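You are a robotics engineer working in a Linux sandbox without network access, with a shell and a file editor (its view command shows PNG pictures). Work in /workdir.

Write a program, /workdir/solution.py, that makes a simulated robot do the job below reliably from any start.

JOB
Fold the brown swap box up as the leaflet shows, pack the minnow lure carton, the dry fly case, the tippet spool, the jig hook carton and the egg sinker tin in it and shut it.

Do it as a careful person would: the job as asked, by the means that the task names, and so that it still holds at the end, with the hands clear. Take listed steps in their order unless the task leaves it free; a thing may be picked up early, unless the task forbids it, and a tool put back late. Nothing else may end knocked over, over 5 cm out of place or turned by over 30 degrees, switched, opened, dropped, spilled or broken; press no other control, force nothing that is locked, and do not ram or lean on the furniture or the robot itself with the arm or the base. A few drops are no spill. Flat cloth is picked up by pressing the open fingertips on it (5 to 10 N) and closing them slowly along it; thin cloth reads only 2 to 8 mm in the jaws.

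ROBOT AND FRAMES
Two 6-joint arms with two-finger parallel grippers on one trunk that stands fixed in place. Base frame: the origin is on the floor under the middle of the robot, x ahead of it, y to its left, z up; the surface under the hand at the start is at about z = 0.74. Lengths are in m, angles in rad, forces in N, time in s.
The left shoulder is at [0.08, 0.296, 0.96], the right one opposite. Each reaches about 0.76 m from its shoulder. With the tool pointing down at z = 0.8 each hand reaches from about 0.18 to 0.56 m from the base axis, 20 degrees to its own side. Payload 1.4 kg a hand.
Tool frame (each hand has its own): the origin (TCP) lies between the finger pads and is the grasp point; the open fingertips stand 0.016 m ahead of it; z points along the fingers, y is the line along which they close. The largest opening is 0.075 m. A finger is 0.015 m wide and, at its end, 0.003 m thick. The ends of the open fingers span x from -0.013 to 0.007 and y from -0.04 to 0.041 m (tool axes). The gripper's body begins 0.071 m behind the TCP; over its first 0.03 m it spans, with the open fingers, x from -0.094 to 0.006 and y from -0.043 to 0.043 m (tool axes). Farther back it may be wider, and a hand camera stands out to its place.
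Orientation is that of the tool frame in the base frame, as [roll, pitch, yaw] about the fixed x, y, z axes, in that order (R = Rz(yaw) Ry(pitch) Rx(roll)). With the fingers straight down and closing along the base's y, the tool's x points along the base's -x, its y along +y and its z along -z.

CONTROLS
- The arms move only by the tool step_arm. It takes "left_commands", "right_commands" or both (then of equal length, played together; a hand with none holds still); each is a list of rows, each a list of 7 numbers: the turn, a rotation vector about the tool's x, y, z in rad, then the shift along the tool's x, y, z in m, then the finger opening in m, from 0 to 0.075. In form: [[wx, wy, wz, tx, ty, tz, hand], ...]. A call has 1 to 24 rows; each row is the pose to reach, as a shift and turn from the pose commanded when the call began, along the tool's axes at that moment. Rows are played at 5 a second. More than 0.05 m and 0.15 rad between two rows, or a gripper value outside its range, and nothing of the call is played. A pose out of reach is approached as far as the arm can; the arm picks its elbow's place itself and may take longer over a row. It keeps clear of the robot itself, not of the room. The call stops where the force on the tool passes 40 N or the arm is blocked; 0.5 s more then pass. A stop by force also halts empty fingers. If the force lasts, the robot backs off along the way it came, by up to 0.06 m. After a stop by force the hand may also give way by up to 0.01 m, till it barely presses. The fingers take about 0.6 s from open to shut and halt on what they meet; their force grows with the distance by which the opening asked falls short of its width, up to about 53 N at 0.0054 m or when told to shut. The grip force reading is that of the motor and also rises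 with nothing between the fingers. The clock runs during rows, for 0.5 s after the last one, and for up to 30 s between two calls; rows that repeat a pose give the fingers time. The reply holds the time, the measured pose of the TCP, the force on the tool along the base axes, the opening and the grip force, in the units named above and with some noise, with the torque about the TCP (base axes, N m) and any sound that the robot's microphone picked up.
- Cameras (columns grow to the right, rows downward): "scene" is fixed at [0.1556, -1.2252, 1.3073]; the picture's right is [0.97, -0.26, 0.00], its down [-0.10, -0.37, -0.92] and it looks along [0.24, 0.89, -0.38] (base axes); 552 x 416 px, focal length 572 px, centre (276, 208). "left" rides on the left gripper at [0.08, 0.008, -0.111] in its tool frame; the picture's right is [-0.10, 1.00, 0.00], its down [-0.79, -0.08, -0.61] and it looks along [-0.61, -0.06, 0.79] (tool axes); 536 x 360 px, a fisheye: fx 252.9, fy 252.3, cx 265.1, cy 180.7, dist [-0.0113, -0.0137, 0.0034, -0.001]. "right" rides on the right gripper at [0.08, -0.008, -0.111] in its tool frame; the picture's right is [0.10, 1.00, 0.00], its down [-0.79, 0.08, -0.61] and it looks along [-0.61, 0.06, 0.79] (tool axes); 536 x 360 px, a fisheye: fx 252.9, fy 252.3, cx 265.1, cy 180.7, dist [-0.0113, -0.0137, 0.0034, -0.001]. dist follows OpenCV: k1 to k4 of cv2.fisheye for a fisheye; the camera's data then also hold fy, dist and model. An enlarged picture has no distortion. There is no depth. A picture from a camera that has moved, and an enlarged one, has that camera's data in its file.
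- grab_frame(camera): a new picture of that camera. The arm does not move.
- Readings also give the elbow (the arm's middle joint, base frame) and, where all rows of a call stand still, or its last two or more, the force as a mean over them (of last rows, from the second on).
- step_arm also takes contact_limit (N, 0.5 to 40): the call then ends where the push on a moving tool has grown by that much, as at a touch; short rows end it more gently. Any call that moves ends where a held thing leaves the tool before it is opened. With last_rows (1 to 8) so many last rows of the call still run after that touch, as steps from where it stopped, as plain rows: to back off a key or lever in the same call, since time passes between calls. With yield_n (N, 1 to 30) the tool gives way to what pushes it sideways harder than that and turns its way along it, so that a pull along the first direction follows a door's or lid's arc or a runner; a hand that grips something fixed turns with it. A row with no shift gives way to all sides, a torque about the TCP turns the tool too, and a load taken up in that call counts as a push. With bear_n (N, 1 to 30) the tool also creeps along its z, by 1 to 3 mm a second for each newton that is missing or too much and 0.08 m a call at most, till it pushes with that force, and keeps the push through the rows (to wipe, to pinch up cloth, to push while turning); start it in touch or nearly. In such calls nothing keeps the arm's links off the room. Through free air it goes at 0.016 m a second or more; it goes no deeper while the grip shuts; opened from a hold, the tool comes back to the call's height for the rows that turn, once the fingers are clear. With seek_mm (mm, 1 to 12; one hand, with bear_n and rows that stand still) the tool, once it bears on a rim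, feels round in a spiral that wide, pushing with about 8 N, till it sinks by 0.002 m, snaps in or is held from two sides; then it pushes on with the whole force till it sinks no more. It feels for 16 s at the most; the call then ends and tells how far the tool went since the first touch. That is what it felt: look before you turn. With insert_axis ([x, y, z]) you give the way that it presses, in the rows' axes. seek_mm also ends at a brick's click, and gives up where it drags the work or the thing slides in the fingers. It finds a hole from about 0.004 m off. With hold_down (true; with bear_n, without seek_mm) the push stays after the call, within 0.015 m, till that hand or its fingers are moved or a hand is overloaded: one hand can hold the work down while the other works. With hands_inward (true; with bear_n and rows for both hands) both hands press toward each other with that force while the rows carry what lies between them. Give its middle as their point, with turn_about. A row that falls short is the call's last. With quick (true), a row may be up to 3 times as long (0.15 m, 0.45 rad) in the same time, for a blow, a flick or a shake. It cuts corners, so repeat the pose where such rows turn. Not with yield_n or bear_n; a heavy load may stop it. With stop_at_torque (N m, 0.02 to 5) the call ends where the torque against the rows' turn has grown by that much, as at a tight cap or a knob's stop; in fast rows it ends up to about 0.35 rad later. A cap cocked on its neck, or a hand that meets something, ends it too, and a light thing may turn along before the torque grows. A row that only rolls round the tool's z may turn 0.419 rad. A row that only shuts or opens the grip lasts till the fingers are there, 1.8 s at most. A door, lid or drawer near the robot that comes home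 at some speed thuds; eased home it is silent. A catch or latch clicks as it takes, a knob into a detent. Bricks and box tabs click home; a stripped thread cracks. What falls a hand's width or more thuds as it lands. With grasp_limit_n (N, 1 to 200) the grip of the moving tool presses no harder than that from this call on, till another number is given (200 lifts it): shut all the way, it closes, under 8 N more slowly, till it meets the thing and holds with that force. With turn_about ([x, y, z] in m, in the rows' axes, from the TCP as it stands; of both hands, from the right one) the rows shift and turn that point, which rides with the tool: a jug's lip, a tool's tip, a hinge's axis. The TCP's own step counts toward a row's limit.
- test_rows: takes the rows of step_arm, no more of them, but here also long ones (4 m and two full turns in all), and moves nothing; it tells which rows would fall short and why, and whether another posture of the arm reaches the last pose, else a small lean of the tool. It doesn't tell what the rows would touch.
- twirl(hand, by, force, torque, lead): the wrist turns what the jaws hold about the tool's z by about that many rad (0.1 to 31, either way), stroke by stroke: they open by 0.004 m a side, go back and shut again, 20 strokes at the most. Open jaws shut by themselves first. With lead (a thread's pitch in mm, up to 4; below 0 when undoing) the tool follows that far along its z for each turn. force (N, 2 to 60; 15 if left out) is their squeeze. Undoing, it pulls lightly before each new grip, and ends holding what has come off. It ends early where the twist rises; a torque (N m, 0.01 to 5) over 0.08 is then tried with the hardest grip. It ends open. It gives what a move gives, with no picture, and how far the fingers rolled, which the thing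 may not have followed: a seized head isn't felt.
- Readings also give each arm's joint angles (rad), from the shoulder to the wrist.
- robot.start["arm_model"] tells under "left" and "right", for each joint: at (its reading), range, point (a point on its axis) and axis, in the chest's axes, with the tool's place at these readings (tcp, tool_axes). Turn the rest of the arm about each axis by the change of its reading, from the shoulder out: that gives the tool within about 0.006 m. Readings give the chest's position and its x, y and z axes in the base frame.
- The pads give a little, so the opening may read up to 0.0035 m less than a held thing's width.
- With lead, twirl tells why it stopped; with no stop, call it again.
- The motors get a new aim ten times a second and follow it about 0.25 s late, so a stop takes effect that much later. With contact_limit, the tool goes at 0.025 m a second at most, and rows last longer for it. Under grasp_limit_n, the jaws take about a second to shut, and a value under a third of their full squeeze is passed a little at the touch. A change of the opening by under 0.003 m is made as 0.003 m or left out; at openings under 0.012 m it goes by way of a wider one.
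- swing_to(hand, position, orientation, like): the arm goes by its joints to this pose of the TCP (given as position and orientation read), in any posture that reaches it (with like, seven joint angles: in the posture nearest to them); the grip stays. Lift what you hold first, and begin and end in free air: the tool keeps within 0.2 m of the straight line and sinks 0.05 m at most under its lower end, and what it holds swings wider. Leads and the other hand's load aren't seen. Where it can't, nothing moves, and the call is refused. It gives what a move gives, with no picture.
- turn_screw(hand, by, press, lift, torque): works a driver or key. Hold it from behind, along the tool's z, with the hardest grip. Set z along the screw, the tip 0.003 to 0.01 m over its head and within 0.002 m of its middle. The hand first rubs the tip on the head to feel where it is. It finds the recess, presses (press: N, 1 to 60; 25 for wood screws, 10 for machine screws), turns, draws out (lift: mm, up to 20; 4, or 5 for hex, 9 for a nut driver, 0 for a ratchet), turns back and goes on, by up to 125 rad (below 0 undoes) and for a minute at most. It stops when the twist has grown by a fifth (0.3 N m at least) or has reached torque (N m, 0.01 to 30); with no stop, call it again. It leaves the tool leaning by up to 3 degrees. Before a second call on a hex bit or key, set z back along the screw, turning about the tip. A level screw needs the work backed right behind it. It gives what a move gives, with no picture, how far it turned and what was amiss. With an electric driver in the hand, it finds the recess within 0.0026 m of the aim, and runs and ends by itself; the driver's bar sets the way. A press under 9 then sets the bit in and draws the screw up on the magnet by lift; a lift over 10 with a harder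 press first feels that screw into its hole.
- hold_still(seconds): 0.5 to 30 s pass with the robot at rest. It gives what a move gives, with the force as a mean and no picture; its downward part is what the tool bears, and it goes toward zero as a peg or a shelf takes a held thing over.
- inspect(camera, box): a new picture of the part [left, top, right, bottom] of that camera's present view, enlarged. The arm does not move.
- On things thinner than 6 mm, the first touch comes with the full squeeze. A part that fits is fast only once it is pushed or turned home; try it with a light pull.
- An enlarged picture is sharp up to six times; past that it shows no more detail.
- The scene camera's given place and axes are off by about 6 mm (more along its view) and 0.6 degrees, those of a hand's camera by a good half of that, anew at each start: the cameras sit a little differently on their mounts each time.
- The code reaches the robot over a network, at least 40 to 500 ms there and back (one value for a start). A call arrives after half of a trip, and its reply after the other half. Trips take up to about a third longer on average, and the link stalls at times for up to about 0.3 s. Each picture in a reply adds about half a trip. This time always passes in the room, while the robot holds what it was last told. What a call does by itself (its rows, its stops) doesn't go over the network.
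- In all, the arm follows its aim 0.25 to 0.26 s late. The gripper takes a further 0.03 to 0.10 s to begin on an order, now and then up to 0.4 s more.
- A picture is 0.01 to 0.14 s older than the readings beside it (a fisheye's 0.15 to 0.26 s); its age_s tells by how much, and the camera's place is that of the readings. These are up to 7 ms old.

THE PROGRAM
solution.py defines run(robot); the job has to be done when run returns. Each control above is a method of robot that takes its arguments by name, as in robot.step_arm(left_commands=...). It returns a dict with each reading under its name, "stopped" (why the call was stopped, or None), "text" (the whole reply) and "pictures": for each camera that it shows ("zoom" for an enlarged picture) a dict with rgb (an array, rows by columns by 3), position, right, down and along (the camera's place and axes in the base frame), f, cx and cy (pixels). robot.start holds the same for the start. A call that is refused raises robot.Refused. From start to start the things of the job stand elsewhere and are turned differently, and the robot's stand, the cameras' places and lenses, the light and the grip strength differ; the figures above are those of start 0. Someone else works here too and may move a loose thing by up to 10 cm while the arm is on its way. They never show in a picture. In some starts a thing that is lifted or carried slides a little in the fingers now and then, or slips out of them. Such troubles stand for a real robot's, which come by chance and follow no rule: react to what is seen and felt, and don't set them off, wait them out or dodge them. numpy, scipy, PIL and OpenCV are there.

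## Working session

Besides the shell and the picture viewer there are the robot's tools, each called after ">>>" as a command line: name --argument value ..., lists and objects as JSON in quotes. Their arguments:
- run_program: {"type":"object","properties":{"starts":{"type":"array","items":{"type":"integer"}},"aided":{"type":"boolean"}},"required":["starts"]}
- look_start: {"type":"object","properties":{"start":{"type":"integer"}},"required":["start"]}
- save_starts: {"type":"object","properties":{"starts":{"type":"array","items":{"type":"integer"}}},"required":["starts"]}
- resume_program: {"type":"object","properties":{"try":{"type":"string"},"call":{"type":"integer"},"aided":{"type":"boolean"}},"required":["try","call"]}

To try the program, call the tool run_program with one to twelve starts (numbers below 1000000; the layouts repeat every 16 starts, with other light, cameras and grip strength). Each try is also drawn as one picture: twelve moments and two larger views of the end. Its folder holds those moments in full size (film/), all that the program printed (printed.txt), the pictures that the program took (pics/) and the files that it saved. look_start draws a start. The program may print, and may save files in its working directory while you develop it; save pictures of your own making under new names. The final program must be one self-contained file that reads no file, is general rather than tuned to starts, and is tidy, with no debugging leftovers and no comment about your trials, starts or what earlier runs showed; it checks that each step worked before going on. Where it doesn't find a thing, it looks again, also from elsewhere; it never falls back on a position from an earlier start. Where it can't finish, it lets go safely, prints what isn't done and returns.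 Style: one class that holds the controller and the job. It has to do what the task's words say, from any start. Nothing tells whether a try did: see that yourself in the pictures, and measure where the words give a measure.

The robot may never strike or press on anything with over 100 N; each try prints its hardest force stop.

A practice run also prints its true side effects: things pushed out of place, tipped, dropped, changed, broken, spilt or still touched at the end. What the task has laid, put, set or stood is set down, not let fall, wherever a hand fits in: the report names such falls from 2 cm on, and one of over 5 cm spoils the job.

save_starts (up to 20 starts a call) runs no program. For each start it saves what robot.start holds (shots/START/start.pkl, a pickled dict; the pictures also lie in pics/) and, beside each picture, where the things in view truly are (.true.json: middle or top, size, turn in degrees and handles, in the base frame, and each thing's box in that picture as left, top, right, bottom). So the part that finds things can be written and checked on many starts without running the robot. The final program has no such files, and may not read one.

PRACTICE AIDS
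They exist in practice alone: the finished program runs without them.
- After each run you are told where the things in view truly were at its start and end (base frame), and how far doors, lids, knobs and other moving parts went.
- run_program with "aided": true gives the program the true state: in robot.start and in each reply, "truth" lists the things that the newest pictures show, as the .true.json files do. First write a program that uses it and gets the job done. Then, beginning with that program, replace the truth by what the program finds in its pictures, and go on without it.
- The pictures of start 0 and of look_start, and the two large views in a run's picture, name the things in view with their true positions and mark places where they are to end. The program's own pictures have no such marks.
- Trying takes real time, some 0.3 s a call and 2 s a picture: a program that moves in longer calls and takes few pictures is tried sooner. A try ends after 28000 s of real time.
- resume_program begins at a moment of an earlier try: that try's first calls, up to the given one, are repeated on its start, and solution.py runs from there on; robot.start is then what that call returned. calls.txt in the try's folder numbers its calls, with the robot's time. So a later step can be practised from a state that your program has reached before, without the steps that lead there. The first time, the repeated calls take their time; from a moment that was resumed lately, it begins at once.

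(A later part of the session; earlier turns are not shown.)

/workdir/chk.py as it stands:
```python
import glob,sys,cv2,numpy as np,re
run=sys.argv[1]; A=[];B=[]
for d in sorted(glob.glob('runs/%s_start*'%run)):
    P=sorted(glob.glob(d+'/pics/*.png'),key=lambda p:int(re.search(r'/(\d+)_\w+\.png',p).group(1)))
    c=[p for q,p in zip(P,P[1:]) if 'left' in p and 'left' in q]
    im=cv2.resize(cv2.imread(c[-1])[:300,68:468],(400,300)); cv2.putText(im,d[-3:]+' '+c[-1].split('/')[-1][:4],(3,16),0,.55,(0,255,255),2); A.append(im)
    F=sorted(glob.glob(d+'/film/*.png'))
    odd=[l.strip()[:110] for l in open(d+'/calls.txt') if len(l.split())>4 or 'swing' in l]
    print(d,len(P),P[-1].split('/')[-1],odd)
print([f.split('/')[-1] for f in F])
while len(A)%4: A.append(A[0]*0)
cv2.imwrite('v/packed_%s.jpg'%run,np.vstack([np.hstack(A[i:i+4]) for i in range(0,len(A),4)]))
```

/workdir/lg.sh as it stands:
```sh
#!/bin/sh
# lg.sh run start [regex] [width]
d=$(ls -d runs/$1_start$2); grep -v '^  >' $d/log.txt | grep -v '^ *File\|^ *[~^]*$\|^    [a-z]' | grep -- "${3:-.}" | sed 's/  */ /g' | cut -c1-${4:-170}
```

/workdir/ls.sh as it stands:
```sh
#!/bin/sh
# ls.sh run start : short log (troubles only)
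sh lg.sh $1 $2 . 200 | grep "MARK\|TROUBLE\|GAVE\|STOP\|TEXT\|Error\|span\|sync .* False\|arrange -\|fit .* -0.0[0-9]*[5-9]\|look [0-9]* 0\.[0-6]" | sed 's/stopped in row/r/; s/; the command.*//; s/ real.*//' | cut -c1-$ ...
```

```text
truly, at the start (base frame, m): brown swap box middle [0.45, -0.19, 0.741], turned -180.0 degrees; minnow lure carton middle [0.561, 0.119, 0.76], turned -93.0 degrees; brown swap box inside top [0.45, -0.192, 0.743], turned -180.0 degrees; dry fly case middle [0.478, 0.162, 0.757], turned -93.0 degrees; tippet spool middle [0.322, 0.183, 0.757], turned 52.0 degrees; jig hook carton middle [0.473, 0.071, 0.757], turned -93.0 degrees; egg sinker tin middle [0.357, 0.037, 0.758], turned 130.0 degrees; brown swap box right side middle [0.327, -0.19, 0.741], turned to 0.0 degrees (shut 90.0, open 0.0); brown swap box right front ear middle [0.327, -0.085, 0.741], turned to -0.0 degrees (shut 90.0, open 0.0); brown swap box right back ear middle [0.327, -0.293, 0.741], turned to 0.0 degrees (shut 90.0, open 0.0); brown swap box front wall middle [0.45, -0.087, 0.741], turned to -0.0 degrees (shut 90.0, open 0.0); brown swap box back wall middle [0.45, -0.294, 0.741], turned to -0.0 degrees (shut 90.0, open 0.0); brown swap box wall top middle [0.45, -0.062, 0.741], turned to -0.0 degrees (shut 90.0, open 0.0); brown swap box inner wall middle [0.45, -0.038, 0.741], turned to 0.0 degrees (shut 90.0, open 0.0); brown swap box right lid wing middle [0.337, -0.394, 0.741], turned to 0.0 degrees (shut 90.0, open 0.0); brown swap box left side middle [0.573, -0.19, 0.741], turned to 0.0 degrees (shut 90.0, open 0.0)
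truly, at the end (base frame, m): brown swap box middle [0.395, -0.198, 0.741], turned 162.0 degrees; brown swap box inside top [0.394, -0.2, 0.743], turned 162.0 degrees; brown swap box back wall middle [0.369, -0.277, 0.763], turned to 87.0 degrees (shut 90.0, open 0.0); brown swap box right back ear middle [0.297, -0.248, 0.763], turned to 89.3 degrees (shut 90.0, open 0.0); brown swap box lid middle [0.393, -0.205, 0.784], turned to 93.1 degrees (shut 90.0, open 0.0); brown swap box right lid wing middle [0.301, -0.172, 0.768], turned to 87.9 degrees (shut 90.0, open 0.0); brown swap box left lid wing middle [0.486, -0.232, 0.768], turned to 88.2 degrees (shut 90.0, open 0.0); brown swap box right side middle [0.298, -0.166, 0.763], turned to 89.2 degrees (shut 90.0, open 0.0); brown swap box left side middle [0.492, -0.23, 0.763], turned to 89.1 degrees (shut 90.0, open 0.0); swap goods board middle [0.456, 0.123, 0.744], turned -93.0 degrees; brown swap box wall top middle [0.419, -0.123, 0.785], turned to 81.1 degrees (shut 90.0, open 0.0); brown swap box lid flap middle [0.417, -0.131, 0.767], turned to 86.4 degrees (shut 90.0, open 0.0); brown swap box inner wall middle [0.418, -0.127, 0.764], turned to 97.8 degrees (shut 90.0, open 0.0); brown swap box front wall middle [0.42, -0.12, 0.763], turned to 89.4 degrees (shut 90.0, open 0.0); brown swap box right front ear middle [0.348, -0.1, 0.763], turned to 89.5 degrees (shut 90.0, open 0.0)
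truly, parts that move: brown swap box right side turns from 90 (shut) to 0 (open) degrees: 0 at the start, 0 to 139.5 on the way, 89.2 at the end; brown swap box right front ear turns from 90 (shut) to 0 (open) degrees: -0 at the start, -10.8 to 153.8 on the way, 89.5 at the end; brown swap box right back ear turns from 90 (shut) to 0 (open) degrees: 0 at the start, -10.8 to 151.3 on the way, 89.3 at the end; brown swap box front wall turns from 90 (shut) to 0 (open) degrees: -0 at the start, -1.4 to 90.9 on the way, 89.4 at the end; brown swap box back wall turns from 90 (shut) to 0 (open) degrees: -0 at the start, -0 to 90.6 on the way, 87 at the end; brown swap box wall top turns from 90 (shut) to 0 (open) degrees: -0 at the start, -0.1 to 97.1 on the way, 81.1 at the end; brown swap box inner wall turns from 90 (shut) to 0 (open) degrees: 0 at the start, 0 to 107.6 on the way, 97.8 at the end; brown swap box right lid wing turns from 90 (shut) to 0 (open) degrees: 0 at the start, 0 to 148.3 on the way, 87.9 at the end

start 149: the program ran to its end; ended at 1394 s after 824 calls; force stops 1, the hardest at 40 N; side effects: none; picture: runs/068_start149/film.png
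truly, at the start (base frame, m): brown swap box middle [0.5, -0.14, 0.741], turned -180.0 degrees; minnow lure carton middle [0.618, 0.172, 0.76], turned -89.0 degrees; brown swap box inside top [0.5, -0.142, 0.743], turned -180.0 degrees; dry fly case middle [0.532, 0.21, 0.757], turned -89.0 degrees; tippet spool middle [0.403, 0.249, 0.757], turned -157.0 degrees; jig hook carton middle [0.534, 0.118, 0.757], turned -89.0 degrees; egg sinker tin middle [0.433, 0.094, 0.758], turned 47.0 degrees; brown swap box right side middle [0.377, -0.14, 0.741], turned to 0.0 degrees (shut 90.0, open 0.0); brown swap box right front ear middle [0.377, -0.035, 0.741], turned to -0.0 degrees (shut 90.0, open 0.0); brown swap box right back ear middle [0.377, -0.243, 0.741], turned to 0.0 degrees (shut 90.0, open 0.0); brown swap box front wall middle [0.5, -0.037, 0.741], turned to -0.0 degrees (shut 90.0, open 0.0); brown swap box wall top middle [0.5, -0.012, 0.741], turned to -0.0 degrees (shut 90.0, open 0.0); brown swap box back wall middle [0.5, -0.244, 0.741], turned to -0.0 degrees (shut 90.0, open 0.0); brown swap box inner wall middle [0.5, 0.012, 0.741], turned to 0.0 degrees (shut 90.0, open 0.0); brown swap box right lid wing middle [0.387, -0.344, 0.741], turned to 0.0 degrees (shut 90.0, open 0.0); swap goods board middle [0.513, 0.17, 0.744], turned -89.0 degrees
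truly, at the end (base frame, m): brown swap box middle [0.423, -0.081, 0.741], turned -178.0 degrees; brown swap box inside top [0.423, -0.082, 0.743], turned -178.0 degrees; brown swap box right back ear middle [0.348, -0.161, 0.763], turned to 89.3 degrees (shut 90.0, open 0.0); brown swap box back wall middle [0.425, -0.163, 0.763], turned to 87.0 degrees (shut 90.0, open 0.0); swap goods board middle [0.513, 0.17, 0.744], turned -89.0 degrees; brown swap box right lid wing middle [0.325, -0.087, 0.768], turned to 87.6 degrees (shut 90.0, open 0.0); brown swap box lid middle [0.423, -0.088, 0.785], turned to 92.8 degrees (shut 90.0, open 0.0); brown swap box right side middle [0.321, -0.083, 0.763], turned to 89.4 degrees (shut 90.0, open 0.0)
truly, parts that move: brown swap box right side turns from 90 (shut) to 0 (open) degrees: 0 at the start, 0 to 140.4 on the way, 89.4 at the end; brown swap box right front ear turns from 90 (shut) to 0 (open) degrees: -0 at the start, -12.6 to 155.7 on the way, 89.5 at the end; brown swap box right back ear turns from 90 (shut) to 0 (open) degrees: 0 at the start, -12.6 to 155.8 on the way, 89.3 at the end; brown swap box front wall turns from 90 (shut) to 0 (open) degrees: -0 at the start, -0.7 to 90.9 on the way, 89.4 at the end; brown swap box wall top turns from 90 (shut) to 0 (open) degrees: -0 at the start, -0 to 96.6 on the way, 82.5 at the end; brown swap box back wall turns from 90 (shut) to 0 (open) degrees: -0 at the start, -0.1 to 90.7 on the way, 87 at the end; brown swap box inner wall turns from 90 (shut) to 0 (open) degrees: 0 at the start, 0 to 108.5 on the way, 96.5 at the end; brown swap box right lid wing turns from 90 (shut) to 0 (open) degrees: 0 at the start, 0 to 147.4 on the way, 87.6 at the end

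start 157: the program ran to its end; ended at 1463 s after 738 calls; force stops 0; side effects: none; picture: runs/068_start157/film.png
truly, at the start (base frame, m): brown swap box middle [0.45, -0.14, 0.741], turned -180.0 degrees; minnow lure carton middle [0.564, 0.178, 0.76], turned -90.0 degrees; brown swap box inside top [0.45, -0.142, 0.743], turned -180.0 degrees; dry fly case middle [0.479, 0.217, 0.757], turned -90.0 degrees; tippet spool middle [0.342, 0.274, 0.756], turned -146.0 degrees; jig hook carton middle [0.48, 0.125, 0.757], turned -90.0 degrees; egg sinker tin middle [0.314, 0.184, 0.757], turned -112.0 degrees; brown swap box right front ear middle [0.327, -0.035, 0.741], turned to -0.0 degrees (shut 90.0, open 0.0); brown swap box right side middle [0.327, -0.14, 0.741], turned to 0.0 degrees (shut 90.0, open 0.0); brown swap box front wall middle [0.45, -0.037, 0.741], turned to -0.0 degrees (shut 90.0, open 0.0); brown swap box wall top middle [0.45, -0.012, 0.741], turned to -0.0 degrees (shut 90.0, open 0.0); brown swap box right back ear middle [0.327, -0.243, 0.741], turned to 0.0 degrees (shut 90.0, open 0.0); brown swap box inner wall middle [0.45, 0.012, 0.741], turned to 0.0 degrees (shut 90.0, open 0.0); swap goods board middle [0.459, 0.177, 0.744], turned -90.0 degrees; brown swap box back wall middle [0.45, -0.244, 0.741], turned to -0.0 degrees (shut 90.0, open 0.0); brown swap box right lid wing middle [0.337, -0.344, 0.741], turned to 0.0 degrees (shut 90.0, open 0.0)
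truly, at the end (base frame, m): brown swap box middle [0.41, -0.121, 0.741], turned 173.0 degrees; brown swap box inside top [0.41, -0.123, 0.743], turned 173.0 degrees; brown swap box right back ear middle [0.323, -0.189, 0.763], turned to 89.3 degrees (shut 90.0, open 0.0); brown swap box back wall middle [0.4, -0.203, 0.763], turned to 87.0 degrees (shut 90.0, open 0.0); swap goods board middle [0.459, 0.177, 0.744], turned -89.0 degrees; brown swap box lid middle [0.409, -0.128, 0.785], turned to 92.9 degrees (shut 90.0, open 0.0); brown swap box right lid wing middle [0.312, -0.113, 0.768], turned to 87.4 degrees (shut 90.0, open 0.0); brown swap box right side middle [0.309, -0.108, 0.763], turned to 89.6 degrees (shut 90.0, open 0.0); brown swap box left side middle [0.511, -0.134, 0.763], turned to 89.1 degrees (shut 90.0, open 0.0)
truly, parts that move: brown swap box right front ear turns from 90 (shut) to 0 (open) degrees: -0 at the start, -9.5 to 158.9 on the way, 89.5 at the end; brown swap box right side turns from 90 (shut) to 0 (open) degrees: 0 at the start, 0 to 138.9 on the way, 89.6 at the end; brown swap box front wall turns from 90 (shut) to 0 (open) degrees: -0 at the start, -0.7 to 90.9 on the way, 89.4 at the end; brown swap box wall top turns from 90 (shut) to 0 (open) degrees: -0 at the start, -0 to 97.2 on the way, 82.6 at the end; brown swap box right back ear turns from 90 (shut) to 0 (open) degrees: 0 at the start, -9.5 to 150 on the way, 89.3 at the end; brown swap box inner wall turns from 90 (shut) to 0 (open) degrees: 0 at the start, 0 to 107.6 on the way, 96.4 at the end; brown swap box back wall turns from 90 (shut) to 0 (open) degrees: -0 at the start, -0 to 90.6 on the way, 87 at the end; brown swap box right lid wing turns from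 90 (shut) to 0 (open) degrees: 0 at the start, -1.2 to 146.8 on the way, 87.4 at the end
```

```bash
cd /workdir; cp -r src bak/src_068; for s in 190 206 151 153 154 146 145 152 156 147 149 157; do echo "=== $s"; sh ls.sh 068 $s | grep -v "remark fit\|remark arrange\|click" | cut -c1-130 | tr '\n' ' ' | sed 's/(left hand): the held thing left the tool/LEFT/g; s/(left hand): the force on the tool passed its limit//g; s/(the readings//g; s/  */ /g'; echo; done; python3 chk.py 068 >/dev/null
```

```text
=== 190
find 1 | fold_sides 247 | fold_ears 376 | # 439 STOP r 1 LEFT # 440 STOP stopped LEFT # 440 TEXT ['stopped LEFT remark sync left False # 443 STOP r 3 LEFT fold_front 469 | fold_back 540 | fold_wings 605 | # 792 STOP r 4 LEFT # 812 STOP r 1 LEFT pack 845 | shut 897 | 
=== 206
find 1 | fold_sides 254 | fold_ears 373 | # 446 STOP r 1 LEFT # 450 STOP r 3 LEFT # 454 STOP r 3 LEFT fold_front 480 | fold_back 554 | fold_wings 628 | pack 828 | shut 887 | 
=== 151
find 1 | fold_sides 240 | fold_ears 369 | # 416 STOP r 1 LEFT # 420 STOP r 3 LEFT fold_front 447 | fold_back 504 | fold_wings 577 | pack 736 | shut 793 | 
=== 153
find 1 | fold_sides 238 | fold_ears 367 | # 414 STOP r 1 LEFT # 419 STOP r 8 at 40 N fold_front 443 | fold_back 500 | fold_wings 576 | pack 789 | shut 858 | 
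=== 154
find 1 | # 95 STOP r 16 (right hand): the force on the tool passed its limit at 40 N (the readin fold_sides 241 | fold_ears 421 | fold_front 491 | fold_back 553 | fold_wings 628 | look 0665 0.26 46/319 d 0 0 0 at 402 -178 -10 look 0665 0.34 69/357 span 110 d 0 0 0 at 402 -178 -10 look 0666 0.32 lead 5 d 0 0 0 at 402 -178 -10 back 38/? lid 18/? look 0666 0.86 lead 15 span 110 d -26 -86 -19 at 375 -264 -28 back 42/? lid 13/? remark TROUBLE RuntimeError('the left hand has no room to work') pack 875 | shut 937 | 
=== 146
find 1 | fold_sides 247 | fold_ears 370 | # 417 STOP r 3 LEFT # 422 STOP r 7 at 40 N fold_front 448 | fold_back 508 | fold_wings 580 | pack 736 | shut 806 | 
=== 145
find 1 | fold_sides 290 | fold_ears 390 | # 470 STOP r 1 LEFT # 474 STOP r 3 LEFT fold_front 500 | fold_back 559 | fold_wings 624 | pack 810 | shut 872 | 
=== 152
find 1 | fold_sides 282 | fold_ears 353 | # 402 STOP r 1 LEFT # 406 STOP r 3 LEFT fold_front 431 | fold_back 487 | fold_wings 564 | pack 748 | shut 801 | 
=== 156
find 1 | fold_sides 250 | fold_ears 321 | # 371 STOP r 1 LEFT # 375 STOP r 3 LEFT fold_front 400 | fold_back 456 | fold_wings 529 | pack 732 | shut 790 | 
=== 147
find 1 | fold_sides 219 | fold_ears 288 | # 334 STOP r 1 LEFT # 338 STOP r 3 LEFT # 343 STOP r 7 at 40 N fold_front 367 | fold_back 428 | fold_wings 547 | pack 740 | look 0751 0.69 110/138 289/437 d 1 -1 0 at 386 -197 -19 shut 796 | 
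=== 149
find 1 | fold_sides 314 | fold_ears 387 | # 434 STOP r 1 LEFT # 438 STOP r 2 LEFT # 442 STOP r 6 at 40 N fold_front 468 | fold_back 528 | look 0554 0.67 lead 16 d -5 -2 -1 at 404 -109 -51 back 47/? lid 22/? fold_wings 599 | pack 770 | shut 824 | 
=== 157
find 1 | fold_sides 214 | fold_ears 283 | # 331 STOP r 2 LEFT fold_front 356 | fold_back 414 | fold_wings 477 | # 546 STOP r 10 LEFT pack 666 | shut 738 | 
```

View /workdir/v/packed_068.jpg

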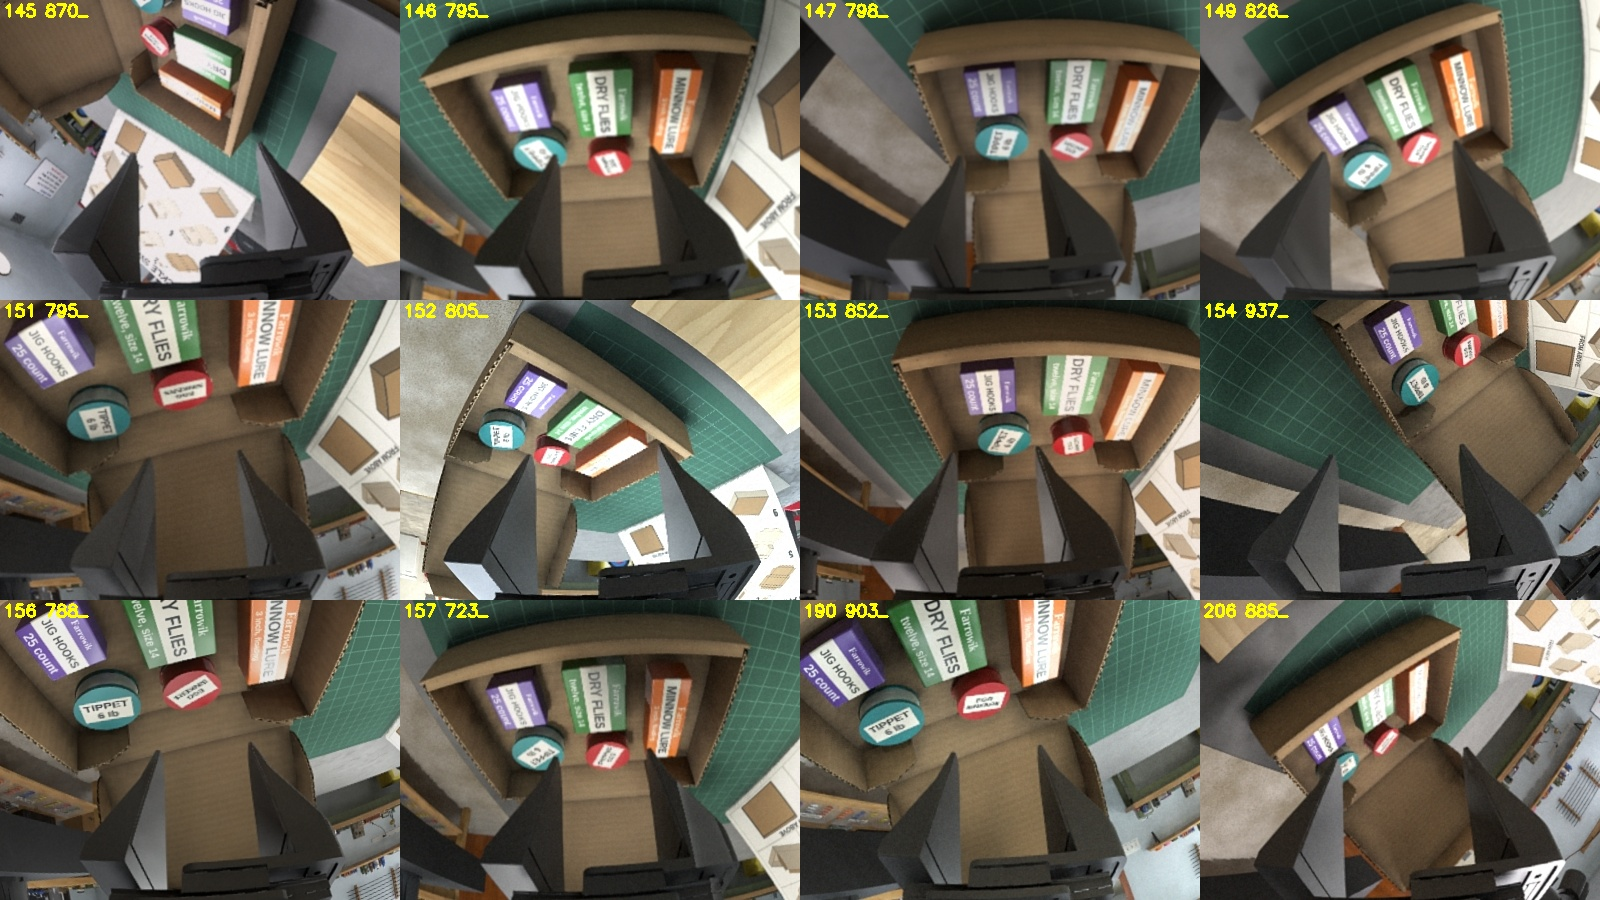

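```bash
cd /workdir; sed -n '/===== pack/,/TROUBLE/p' runs/068_start154/log.txt | cut -c1-170; sed -n '/TROUBLE/,$p' runs/068_start154/log.txt | head -24 | cut -c1-150; python3 rc.py 068 154 655 672 left | cut -c1-190; grep -E "^(63[0-9]|64[0-9]|65[0-9]|66[0-6]) " runs/068_start154/calls.txt | grep -v step_arm | tr '\n' ';'; grep "tippet" runs/068_start145/log.txt | tail -2
```

```text
===== pack
  remark arrange 0.005 [  0.399  -0.177 -10.   ]
  look 0638 0.91 lead 20  d 4 -1 1 at 403 -178 -9 back 38/? lid 18/?
  spot 640 l minnow 0.85  [ 12. 303.]
  spot 640 l dry fl -0.62  [-69. 334.]
  spot 640 l tippet 1.01  [ 20. 212.]
  spot 640 l jig ho 0.95  [-64. 240.]
  spot 640 l egg si 0.10  [-188.  269.]
  spot 643 l minnow 0.95  [ 12. 303.]
  spot 643 l dry fl 0.86  [-77. 331.]
  spot 643 l egg si 1.07  [-177.  290.]
  spot 646 l egg si 1.05  [-175.  289.]
  spot 649 l minnow 0.84  [ 14. 302.]
  spot 652 l minnow 10.72  [ 12. 303.]
# 661 astride left t 1261.5 tip [ 13.4 303.1  13.7] miss [0.9 0.3 0.6] [-0.2  0.2  0.2] F [-5.3  1.2 -0.1] gap 0.0581 grip 0.1
# 662 grasp left t 1264.2 tip [ 11.8 304.3  11.1] miss [-0.6  1.8 -2.1] [ 0.2 -0.2  0. ] F [ 2.4 -0.1 -0.7] gap 0.0293 grip 12.5
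  look 0665 0.26 46/319  d 0 0 0 at 402 -178 -10 
  look 0665 0.34 69/357 span 110 d 0 0 0 at 402 -178 -10 
  look 0666 0.32 lead 5  d 0 0 0 at 402 -178 -10 back 38/? lid 18/?
  look 0666 0.86 lead 15 span 110 d -26 -86 -19 at 375 -264 -28 back 42/? lid 13/?
  remark TROUBLE RuntimeError('the left hand has no room to work')
  remark TROUBLE RuntimeError('the left hand has no room to work')
  look 0675 0.75 lead 25  d 0 -23 -6 at 376 -288 -34 back 33/? lid 26/?
  look 0681 0.91 288/322 436/470  d 2 -1 0 at 377 -289 -34 
  remark arrange 0.005 [  0.399  -0.177 -10.   ]
  look 0693 0.86 lead 0  d 1 -3 -1 at 401 -180 -11 back 41/? lid 16/?
  look 0697 0.89 lead 3  d -2 -1 -0 at 399 -181 -11 back 35/? lid 24/?
  spot 699 l minnow -0.68  [ 64. 135.]
  spot 699 l dry fl 0.10  [-95. 314.]
  spot 699 l tippet 0.10  [  6. 198.]
  spot 699 l jig ho 0.10  [-79. 224.]
  spot 699 l egg si 0.10  [-192.  269.]
  spot 702 l minnow 0.95  [ 72. 130.]
  spot 702 l dry fl 0.15  [134. 125.]
  spot 702 l tippet 1.07  [ 20. 215.]
  spot 702 l jig ho 0.83  [-67. 239.]
  spot 702 l egg si 0.10  [-193.  267.]
  spot 705 l dry fl 1.01  [-80. 330.]
  spot 705 l egg si 0.82  [-179.  285.]
  spot 708 l minnow 0.90  [ 71. 125.]
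  spot 711 l minnow 10.79  [ 72. 127.]
# 721 astride left t 1397.8 tip [ 72.  128.   15.5] miss [-0.5  1.  -0.1] [ 0.  -0.5  0.3] F [ 4.1 -5.4  1.9] gap 0.0581 grip 0.2
# 722 grasp left t 1400.5 tip [ 78.9 124.7  16. ] miss [ 5.5 -3.3  5.6] [-1.1 -0.8 -0.2] F [-3.   3.4  1.4] gap 0.0335 grip 10.9
  look 0725 0.90 225/249  d 1 -1 -1 at 400 -179 -11 
# 732 laid left t 1418.4 tip [68.4  1.6 12. ] miss [ 5.2 -1.3  9.9] [-1.4 -0.7  0.4] F [ 1.2 -2.2  3. ] gap 0.0296 grip 7.9
655 tip [470.  118.3  38.4] cmd- [-0. -1. -6.] z [ 0.01 -0.53 -0.85] yz 0.7 dq [  4.  10.   6. -17.   7.   6.] F [-8.3  0.9  1.4] ff [0. 0. 0.] gap 0.0581
656 tip [469.3 117.7  38.4] cmd- [-1. -3.  3.] z [ 0.01 -0.53 -0.85] yz 0.8 dq [  4. -13.  17. -19.  -9.  12.] F [ 3.8  0.4 -2.2] ff [0. 0. 0.] gap 0.0581
657 tip [463.4 119.2  33.1] cmd- [ 1. -4.  5.] z [ 0.   -0.53 -0.85] yz -0.2 dq [  4. -13.   6.  -9. -12.   6.] F [-0.7  0.  -1.2] ff [0. 0. 0.] gap 0.0581
658 tip [462.1 119.   34.5] cmd- [ 5. -5. 10.] z [-0.01 -0.53 -0.85] yz -0.6 dq [  6. -13. -15.   6.  -7.  -7.] F [ 1.3 -0.2 -2.7] ff [0. 0. 0.] gap 0.0581
659 tip [464.2 118.7  10.8] cmd- [ -3.   1. -16.] z [-0.   -0.53 -0.85] yz 0.1 dq [  4.  34.   8. -30.  10.  -3.] F [-1.3  1.   6.1] ff [0. 0. 0.] gap 0.0581
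660 tip [462.1 117.9  10.6] cmd- [ 1.  1. -2.] z [-0.01 -0.53 -0.85] yz -0.6 dq [ -5.  12. -16.  11.  -7.  -0.] F [-6.3  1.1  1.1] ff [0. 0. 0.] gap 0.0581
661 tip [466.5 118.4  13.5] cmd- [6. 1. 8.] z [-0.   -0.54 -0.84] yz -0.1 dq [ -2. -15.  -7.   4.   9.  -2.] F [-5.3  1.2 -0.1] ff [0. 0. 0.] gap 0.0581
662 tip [465.1 119.8  10.8] cmd- [ 2. -2.  6.] z [ 0.   -0.53 -0.85] yz 0.3 dq [  6. -14.  -0.  -0.   7.  -3.] F [ 2.4 -0.1 -0.7] ff [0. 0. 0.] gap 0.0293
663 tip [ 463.  -155.2   76.3] cmd- [-1. -2. -5.] z [ 0.14 -0.58 -0.8 ] yz 15.9 dq [  5.  19. -22.   9.   8.   4.] F [-10.1   9.2  -1. ] ff [0. 0. 0.] gap 0.0293
664 tip [ 464.2 -184.2   77.1] cmd- [-2. -2. -6.] z [ 0.16 -0.59 -0.79] yz 17.9 dq [  6.  21. -24.  13.   6.   4.] F [-1.8  2.2  0. ] ff [0. 0. 0.] gap 0.0293
667 tip [ 470.1 -192.6   27.1] cmd- [-12.   5. -30.] z [ 0.18 -0.62 -0.76] yz 20.2 dq [  5.  49.  -4.  12. -11.  -1.] F [-3.3  3.2  4.4] ff [0. 0. 0.] gap 0.0293
668 tip [ 469.1 -193.1   21.5] cmd- [ -6.   8. -20.] z [ 0.18 -0.61 -0.77] yz 19.5 dq [ -6.  29.  -1.  20. -13.   6.] F [-6.4  6.3  3.3] ff [0. 0. 0.] gap 0.039
669 tip [ 462.3 -186.2   73.8] cmd- [ 4. -2. 18.] z [ 0.15 -0.59 -0.79] yz 17.4 dq [ -6. -25.  -9.   8. -11.   2.] F [-6.9  6.7 -2. ] ff [0. 0. 0.] gap 0.039
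670 tip [300.3 397.8 242.6] cmd- [-6.  3. -1.] z [ 0. -0. -1.] yz -0.0 dq [-11. -11.  18.   1.  11.   2.] F [7.9 2.5 1.7] ff [0. 0. 0.] gap 0.0
671 tip [300.6 398.5 242.6] cmd- [-7.  2. -1.] z [ 0. -0. -1.] yz -0.0 dq [ -9. -13.  20.   1.  11.   2.] F [4.4 1.2 1.9] ff [0. 0. 0.] gap 0.0
672 tip [300.6 398.5 242.6] cmd- [-7.  2. -1.] z [ 0. -0. -1.] yz -0.0 dq [ -9. -13.  20.   1.  11.   2.] F [4.7 0.6 0.6] ff [0. 0. 0.] gap 0.0
636 1229.6 s inspect;638 1230.7 s grab_frame;640 1233.0 s grab_frame;643 1239.6 s grab_frame;646 1244.2 s grab_frame;649 1248.9 s grab_frame;652 1252.0 s grab_frame;665 1271.3 s inspect;666 1272.1 s inspect;  spot 735 l tippet 1.06  [-55. -47.]
  spot 796 l tippet 1.06  [-55. -46.]
```

```bash
cd /workdir && ls && cat mkclean.py && wc -l src/* && diff -r src bak/src_068 && echo same
```

```text
bak
chk.py
dev
dry.py
dryall.sh
e1.py
e2.py
e3.py
ed.py
exp
geo.py
last.sh
lg.sh
log.txt
lp.sh
lq.sh
ls.sh
mc.py
mcall.sh
mk.py
mk.sh
mkck.py
mkclean.py
model.py
mont.py
ms.sh
off.py
pics
rc.py
rob.py
runs
shots
solution.py
src
src_old1
src_old2
start0
t1.py
t10.py
t11.py
t12.py
t13.py
t14.py
t15.py
t16.py
t17.py
t18.py
t19.py
t2.py
t20.py
t21.py
t22.py
t23.py
t24.py
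t25.py
t26.py
t27.py
t28.py
t29.py
t3.py
t30.py
t31.py
t32.py
t33.py
t34.py
t35.py
t36.py
t37.py
t38.py
t39.py
t4.py
t40.py
t41.py
t42.py
t43.py
t44.py
t45.py
t46.py
t47.py
t48.py
t49.py
t5.py
t50.py
t51.py
t52.py
t53.py
t54.py
t55.py
t56.py
t6.py
t7.py
t8.py
t9.py
v
viz.py
wrap.py
"""the final file: the sources without the development hooks"""
import glob, re, sys
s = ''.join(open(f).read() for f in sorted(glob.glob('src/*.py')))
s = re.sub(r'    def (note|trace|spotted|probe|remark)\(.*\n        pass\n\n', '', s)
s = re.sub(r'(?m)^ +self\.(note|trace|spotted|probe|remark)\(.*\n', '', s)
compile(s, 'solution.py', 'exec')
open(sys.argv[1] if len(sys.argv) > 1 else 'solution.py', 'w').write(s)
print(s.count('\n'), 'lines, longest', max(map(len, s.split('\n'))))
   406 src/a_geo.py
   848 src/b_core.py
   495 src/c_fold.py
   300 src/d_lid.py
   272 src/e_pack.py
    49 src/f_job.py
  2370 total
same
```

```bash
cd /workdir && cat src/e_pack.py src/f_job.py
```

```text
    # ------------------------------------------------------------------ finding the goods

    def beside_box(self, view):
        """Which pixels of a picture neither the fingers nor the box's walls and lid take up."""
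        hidden, (eye, axes, _) = view.hidden.copy(), self.camera(view)
        for panel, R, t in list(zip(PANELS.values(), *self.placed_panels()))[1:]:
            outline = np.linspace(panel.outline, np.roll(panel.outline, -1, 0), 8, axis=1).reshape(-1, 2) @ R.T[:2] + t
            outline[:, 2] = np.maximum(outline[:, 2], TABLE + 0.015)
            cv2.fillPoly(hidden, [project(view.pic, (outline - eye) @ axes).astype(np.int32)], 1)
        return hidden == 0

    def over_box(self, points):
        return (np.abs(self.local(points)[..., :2]) < (0.105, 0.085)).all(-1)

    def foot(self, places):
        """The middle of a thing's underside at some places (x, y, yaw): in the box, or on, at or beside the board."""
        points = places * (1, 1, 0) + TABLE * UP
        beyond = (np.abs(points - self.home - BOARD_MIDDLE)[..., :2] - (0.14, 0.095)).max(-1)
        level = np.where(self.over_box(points), CARD, np.interp(beyond, (0, 0.018, 0.028), (BOARD, 0.005, 0)))
        return points + level[..., None] * UP

    def resemblance(self, view, image, thing, places, band):
        """How well a thing would explain a picture at each of some places, by its outline, its colour and its label;
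        and how much of its top would be in sight."""
        def seen(points):
            return sample(image, project(view.pic, (points - eye) @ axes))

        def mean(values, *samples):
            shown = np.min(samples, 0)[..., 3]
            return (values * shown).sum(1) / (0.3 + 0.7 * shown).sum(1)

        eye, axes, _ = self.camera(view)
        turns = Rotation.from_euler("z", places[:, 2:], degrees=True).as_matrix().transpose(0, 2, 1)
        middle = self.foot(places)[:, None]
        rim, normals = thing.rim @ turns, thing.normals @ turns
        far = (((eye - middle - rim) * normals).sum(2) < 0)[..., None]
        top = far | thing.pale_side
        edge, across = middle + rim + top * thing.height * UP, band * (normals + (far - 0.5) * UP)
        inner, outer, beyond = seen(edge - across), seen(edge + across), seen(edge + 0.008 * normals)
        weights = np.where(far, (1, 0.8, 0, 0), np.where(top, (1, 0, 0, 0), (1, 0.5, 0, 0)))
        outline = mean((inner * weights).max(2) - (outer * weights).max(2), inner, outer)
        spill = mean(beyond[..., 0] * (far == top)[..., 0], beyond)
        colour = np.minimum(mean(inner[..., 0], inner) / 0.3, 1) - 2 * spill
        on, *beside = np.split(seen(middle + thing.label @ turns), 3, axis=1)
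        border = np.minimum(*beside)
        paler = 2 * (border[..., 2] - np.abs(on[..., 2])) / (np.abs(border[..., 2]) + 0.15)
        label = mean(np.clip(paler, -1, 1), on, border)
        white = np.minimum(mean(on[..., 1], on) / 0.2, 1)
        if not thing.labelled:
            label = white = np.clip(3 * mean(on[..., 0], on) - 1.7, 0, 1)
        score = 0.5 * outline + 0.2 * colour + (0.15 * label + 0.15 * white) * np.clip(2 * colour, 0, 1)
        return score * (0.6 + 0.4 * white), border[..., 3].mean(1)

    def spot(self, view, thing, hint):
        """How well a picture shows a thing, how much of it, and at which place (x, y, yaw); one where it is expected
        counts for more."""
        def best(place, shift, turn, band):
            shifts, turns = np.linspace(-shift, shift, 13), [0] if thing.round else np.linspace(-turn, turn, 13)
            places = place + np.stack(np.meshgrid(shifts, shifts, turns), -1).reshape(-1, 3)
            scores, shares = self.resemblance(view, image, thing, places, band)
            return scores.max(), shares[scores.argmax()], places[scores.argmax()]

        def refined(place, bonus=0.0):
            score, share, place = best(best(place, 0.012, 15, 0.0025)[2], 0.004, 6, 0.0018)
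            return score + bonus, share, place

        x0, y0, _ = self.home
        xs, ys = np.arange(x0 - 0.21, x0 + 0.27, 0.004), np.arange(y0 - 0.2, y0 + 0.56, 0.004)
        image = np.dstack([likeness(view.rgb, thing), self.beside_box(view)])
        top, seen = self.top_view(view, xs, ys, TABLE + 0.018)
        colour = likeness(top, thing)[..., 0] * seen
        blobs = cv2.GaussianBlur(colour, (0, 0), 4) - 1.5 * cv2.GaussianBlur(colour, (0, 0), 12)
        peaks = map(tuple, np.argwhere(blobs == ndimage.maximum_filter(blobs, 9)))
        rough = [best(vec(xs[i], ys[j], 0), 0.015 + thing.length / 3, 90, 0.004)[2]
                 for i, j in sorted(peaks, key=lambda cell: -blobs[cell])[:3] if blobs[i, j] > 0.008]
        return max([refined(hint, 0.1), *map(refined, rough)], key=lambda one: one[0])

    def locate(self, *names):
        """Find goods afresh with the left hand's camera: from where it is, from above where they were or seem to be,
        then from other places. What was laid in the box and shows nowhere else is still there.
        Tells whether all were found."""
        def search(view):
            self.loosen(0.002, 1)
            agree, count = self.fit_box(view, 0.6)
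            if count > 300 and agree < 0.42 * count:
                self.look("left")
            for name in list(hints):
                score, share, place, thing = *self.spot(view, GOODS[name], hints[name]), GOODS[name]
                for shape in upset(thing) if score < 0.55 else ():
                    other = self.spot(view, shape, hints[name])
                    if other[0] > max(0.85, score):
                        score, share, place, thing = *other, shape
                self.spotted(view, name, score * np.sign(share + score - 1.42 if score > 0.55 else 1), place, thing)
                close = view.camera == "left" and np.linalg.norm(place[:2] - self.tool("left")[0][:2]) < 0.17
                credible = agree > 0.6 * count or name not in self.laid or self.fits(thing, place)
                if close and credible and score > max(0.55, 1.42 - share):
                    self.goods[name], self.shapes[name] = place, thing
                    del hints[name]
                elif score > 0.4:
                    hints[name] = place

        def as_laid(names):
            yaw = math.degrees(self.x[5])
            return {name: vec(*self.world(self.laid[name])[:2], yaw) for name in names if name in self.laid}

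        hints = {name: self.goods.pop(name, (self.home + BOARD_MIDDLE) * (1, 1, 0)) for name in names}
        hints.update(as_laid(names))
        search(self.shoot("left"))
        for turn, offset in ((-60, None), (0, None), (-60, (-0.1, 0.32)), (60, None), (0, (0.08, 0.3)),
                             (-90, (0, 0.08)), (90, (0, 0.42)), (-100, None), (0, (0.15, 0.15)), (0, (-0.12, 0.15)),
                             (100, None)):
            if not hints:
                break
            x, y = self.home[:2] + offset if offset else next(iter(hints.values()))[:2]
            if self.oversee("left", vec(x, y, TABLE), 0.11, turn):
                search(self.shoot("left"))
                if hints and turn == 0:
                    search(self.zoom(self.home + (0, 0.25, 0), 0.3))
        self.goods.update(as_laid(hints))
        return all(name in self.goods for name in names)

    # ------------------------------------------------------------------ packing

    def fits(self, thing, place):
        """Tells whether a thing at a place lies in the box, clear of where the lid, its wings and its flap come."""
        x, y, _ = self.local(thing.rim @ rz(place[2]).T + self.foot(place)).T
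        return np.abs(x).max() < 0.09 and -0.086 < y.min() and y.max() < 0.065 and thing.height < HEADROOM

    def packed(self, name):
        return name in self.goods and self.fits(self.shapes[name], self.goods[name])

    def clearance(self, name, points):
        """How far some points keep from the box's walls and from the other goods."""
        x, y, z = np.moveaxis(self.local(points), -1, 0)
        gaps = [np.maximum(np.abs(np.maximum(np.abs(x) - 0.104, np.abs(y) - 0.078)) - 0.005, z - 0.047)]
        gaps += [np.maximum(outside(self.shapes[other], place, points), z - BOARD - self.shapes[other].height)
                 for other, place in self.goods.items() if other != name]
        return np.min(gaps, axis=(0, -1))

    def free_slot(self, name):
        """A thing's place in the box, or the nearest at which it and the fingers have room."""
        thing, shifts = self.shapes[name], np.arange(-0.12, 0.121, 0.003)
        spots = (thing.slot + np.stack(np.meshgrid(shifts, shifts), -1).reshape(-1, 2)) @ np.eye(2, 3)
        spots = spots[np.abs(spots[:, 0]) + thing.width / 2 < 0.086]
        spots = spots[np.abs(spots[:, 1] + 0.006) + thing.length / 2 < 0.066]
        shape = np.r_[thing.rim, thing.rim[::4] / 2, jaws(thing.width + 0.008) @ lean(-90, 25, -90).T]
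        room = np.minimum(self.clearance(name, self.world(spots[:, None] + shape + CARD * UP)), 0.003)
        return spots[np.argmax(20 * room - np.linalg.norm(spots[:, :2] - thing.slot, axis=1))]

    def slot_paths(self, *spots):
        """Ways to come down on places in the box with a thing between the fingers."""
        for tilt, sway in ((20, 0), (28, 0), (34, 0), (34, 10), (34, 18)):
            R = self.facing(ry(-sway) @ lean(-90, tilt, -90))
            yield [pose(self.world((*spot[:2], z)), R, 0) for spot in spots for z in (CARRY, 0.032, 0.002)]

    def pick_paths(self, name):
        """Ways to take a thing across its width and carry it over the box, those with room for the fingers first."""
        thing, (x, y, yaw), options = self.shapes[name], self.goods[name], []
        over = self.first_fit("left", self.slot_paths(thing.slot))[0]
        tilt, ahead = math.degrees(math.asin(-over.R[2, 0])), math.degrees(self.x[5]) - 90
        most = min(22, math.degrees((thing.height - 0.011) / thing.width))
        sways = [0] if thing.round else vec(0, 0.5, -0.5, 1, -1) * most
        for heading in range(-180, 180, 10) if thing.round else (yaw - 90, yaw + 90):
            for slant, sway in itertools.product((tilt, tilt + 10, tilt - 10, 5, -5, -15, -20), sways):
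                R = rz(heading + 90) @ ry(-sway) @ lean(-90, slant, -90)
                rooms = {gap: self.clearance(name, (x, y, TABLE + BOARD) + jaws(gap) @ R.T)
                         for gap in (min(OPEN, thing.width + 0.028), thing.width + 0.014)}
                room, gap = max((min(room, 0.003) + gap / 20, gap) for gap, room in rooms.items())
                cost = abs(slant - tilt) + 3 * abs(sway) + 5 * (1 - cos(heading - ahead)) - 8000 * room
                options.append((cost, len(options), R, gap))
        for _, _, R, gap in sorted(options):
            down = [pose(vec(x, y, TABLE + z), R, gap) for z in (0.08, max(0.036, thing.height + 0.012), 0.004)]
            midway = pose((down[0].p + over.p) / 2, R @ rot(unrot(R.T @ over.R) / 2))
            yield [*down, pose(vec(x, y, TABLE + CARRY), R, 0), midway, over]

    def push_aside(self, name, R):
        """Slide a crowded thing toward free room under the fingertips; tip a too tall one with a rising push."""
        def room(shift):
            rim = thing.rim @ rz(place[2]).T + self.foot(place) + shift
            return min(self.clearance(name, rim), 0.025) - 0.05 * np.linalg.norm(top + shift - self.home - BOARD_MIDDLE)

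        thing, place = self.shapes[name], self.goods[name]
        gap, depth, force = (thing.width - 0.016, 0, 5) if thing.height < HEADROOM else (thing.width + 0.02, 0.028, 0)
        top = self.foot(place) + thing.height * UP
        shift = max((side * (0.03 + 0.75 * depth) * unit(R[:, 1] * (1, 1, 0)) for side in (1, -1)), key=room)
        self.reach("left", pose(top + 0.008 * UP, R, gap), step=0.012, within=0.002)
        stroke = [pose(top + way - share * depth * UP, force=-force * UP)
                  for way, share in ((0, 1), (0, 1), (shift, 0.2), (shift, 0.2))]
        self.move("left", *stroke, pose(), step=0.004)
        self.probe("left", "aside")
        self.move("left", pose(vec(*(top + shift)[:2], TABLE + 0.08)), pose(gap=OPEN), step=0.01)
        place[:2] += shift[:2]

    def take(self, name, above, touch, wary):
        """Look once more from just above a thing, come down around it and shut gently. Tells whether it is held."""
        thing, place = self.shapes[name], self.goods[name]
        self.reach("left", above, step=0.012, within=0.003)
        score, _, seen = self.spot(self.shoot("left"), thing, place)
        self.spotted(None, name, score + 10, seen, thing)
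        shift = (seen - place) * (1, 1, 0)
        sure = score > 0.5 and np.linalg.norm(shift) < 0.012
        if wary and not sure:
            return False
        self.reach("left", pose(above.p + sure * shift), within=0.0015)
        self.move("left", pose(touch.p + sure * shift), step=0.006)
        self.reach("left", pose(vec(*self.aimed("left")[0][:2], self.tool("left")[0][2] + 0.002)), within=0.0015)
        self.probe("left", "astride")
        if min(self.finger("left", side)[2] for side in (1, -1)) > TABLE + 0.019:
            return False
        shut = pose(self.aimed("left")[0] - (touch.gap - thing.width) / 2 * abs(touch.R[2, 1]) * UP, gap=0)
        return self.move("left", *[shut] * 10, grasp_limit_n=GENTLE) and self.arms["left"].gap > 0.015

    def transfer(self, name, wary):
        """Take a thing, carry it low, and set it down in the box; it counts as laid if it stayed between the fingers.
        While wary, do so only if the thing is plain to see and the fingers have ample room."""
        def look_again(hand):
            if not self.locate(name):
                raise RuntimeError("the %s is not in sight" % name)

        arm = self.arms["left"]
        if name not in self.goods:
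            look_again("left")
        _, above, touch, lifted, _, over = self.approach("left", lambda: self.pick_paths(name), look_again)
        thing, foot = self.shapes[name], self.foot(self.goods[name])
        crowded = not self.over_box(foot) and self.clearance(name, foot + jaws(thing.width + 0.02) @ touch.R.T) < 0.002
        self.laid.pop(name, None)
        if thing.height > HEADROOM or wary and crowded:
            self.push_aside(name, touch.R)
            return
        held = self.take(name, above, touch, wary)
        self.probe("left", "grasp")
        if held and self.move("left", lifted, over, step=0.015) and arm.gap > 0.015:
            self.look()
            slot = self.free_slot(name)
            over, above, down = self.first_fit("left", self.slot_paths(slot))
            aimed = self.reach("left", over, above, step=0.012, within=0.0015)
            if aimed and self.move("left", down, down, step=0.005) and arm.gap > 0.015:
                self.laid[name] = slot
            self.probe("left", "laid")
        self.goods[name][:2] = self.tool("left")[0][:2]
        self.set_down()

    def set_down(self):
        """Lower what the left hand holds, unless it is down, let it go and rise."""
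        arm, (x, y, z) = self.arms["left"], self.aimed("left")[0]
        if arm.grip == 0 and arm.gap > 0.015 and z > TABLE + 0.01:
            self.move("left", pose(vec(x, y, TABLE + 0.008)), step=0.006)
        self.move("left", *[pose(gap=min(OPEN, arm.gap + 0.01))] * 3)
        self.move("left", pose(vec(x, y, TABLE + 0.08)), step=0.01, grasp_limit_n=200)

    def pack(self):
        """Lay the goods in the box one by one, till all are seen there."""
        def slots():
            return self.slot_paths(*(thing.slot for thing in GOODS.values()))

        def slots_and_flap():
            return (a + b for a in slots() for b in self.flap_paths())

        self.stand_tray(dict(left=slots_and_flap, right=self.lid_paths), dict(left=slots))
        self.locate(*GOODS)
        tries = dict.fromkeys(GOODS, 0)
        while max(tries.values()) < 7:
            waiting = [name for name in GOODS if not self.packed(name) or name not in self.laid and tries[name] < 4]
            if waiting:
                name = min(waiting, key=tries.get)
                tries[name] += 1
                self.transfer(name, tries[name] < 3)
                self.locate(name)
            elif self.locate(*GOODS) and all(map(self.packed, GOODS)):
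                return
        raise RuntimeError("the %s does not go in" % name)

    # ------------------------------------------------------------------ the job

    def let_go(self):
        """Set down what is held and take both hands out of the way, as far as that can be done."""
        troubles = RuntimeError, self.robot.Refused
        if self.arms["left"].grip == 0 and self.arms["left"].gap > 0.02:
            with contextlib.suppress(*troubles):
                self.set_down()
        for hands in (HANDS, ["right"], ["left"]):
            with contextlib.suppress(*troubles):
                self.withdraw(*hands)

    def persist(self, step):
        """Do a step; after a failure, let go, look at the box and go on with what is left of it.
        Gives the last trouble if the step stays undone."""
        for attempt in range(3):
            try:
                if attempt and self.calibrated:
                    self.survey("right")
                    self.withdraw("right")
                return step()
            except (RuntimeError, ValueError, cv2.error, self.robot.Refused) as error:
                trouble = error
                self.remark("TROUBLE", repr(error))
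                self.let_go()
        return trouble

    def work(self):
        """Do the steps in the leaflet's order, and say what is left undone."""
        steps = [(self.find, "find the blank"),
                 (self.fold_sides, "fold up the sides"),
                 (self.fold_ears, "fold in the ears"),
                 (self.fold_front, "fold and lock the front wall"),
                 (self.fold_back, "raise the back wall and the lid"),
                 (self.fold_wings, "fold the lid's wings and flap"),
                 (self.pack, "pack the goods"),
                 (self.shut, "shut the box")]
        for i, (step, _) in enumerate(steps):
            trouble = self.persist(step)
            if trouble:
                print("Stopped because %s. Not done: %s." % (trouble, "; ".join(words for _, words in steps[i:])))
                return
        self.let_go()
        print("The box is folded, packed and shut.")


def run(robot):
    BoxPacker(robot).work()
```

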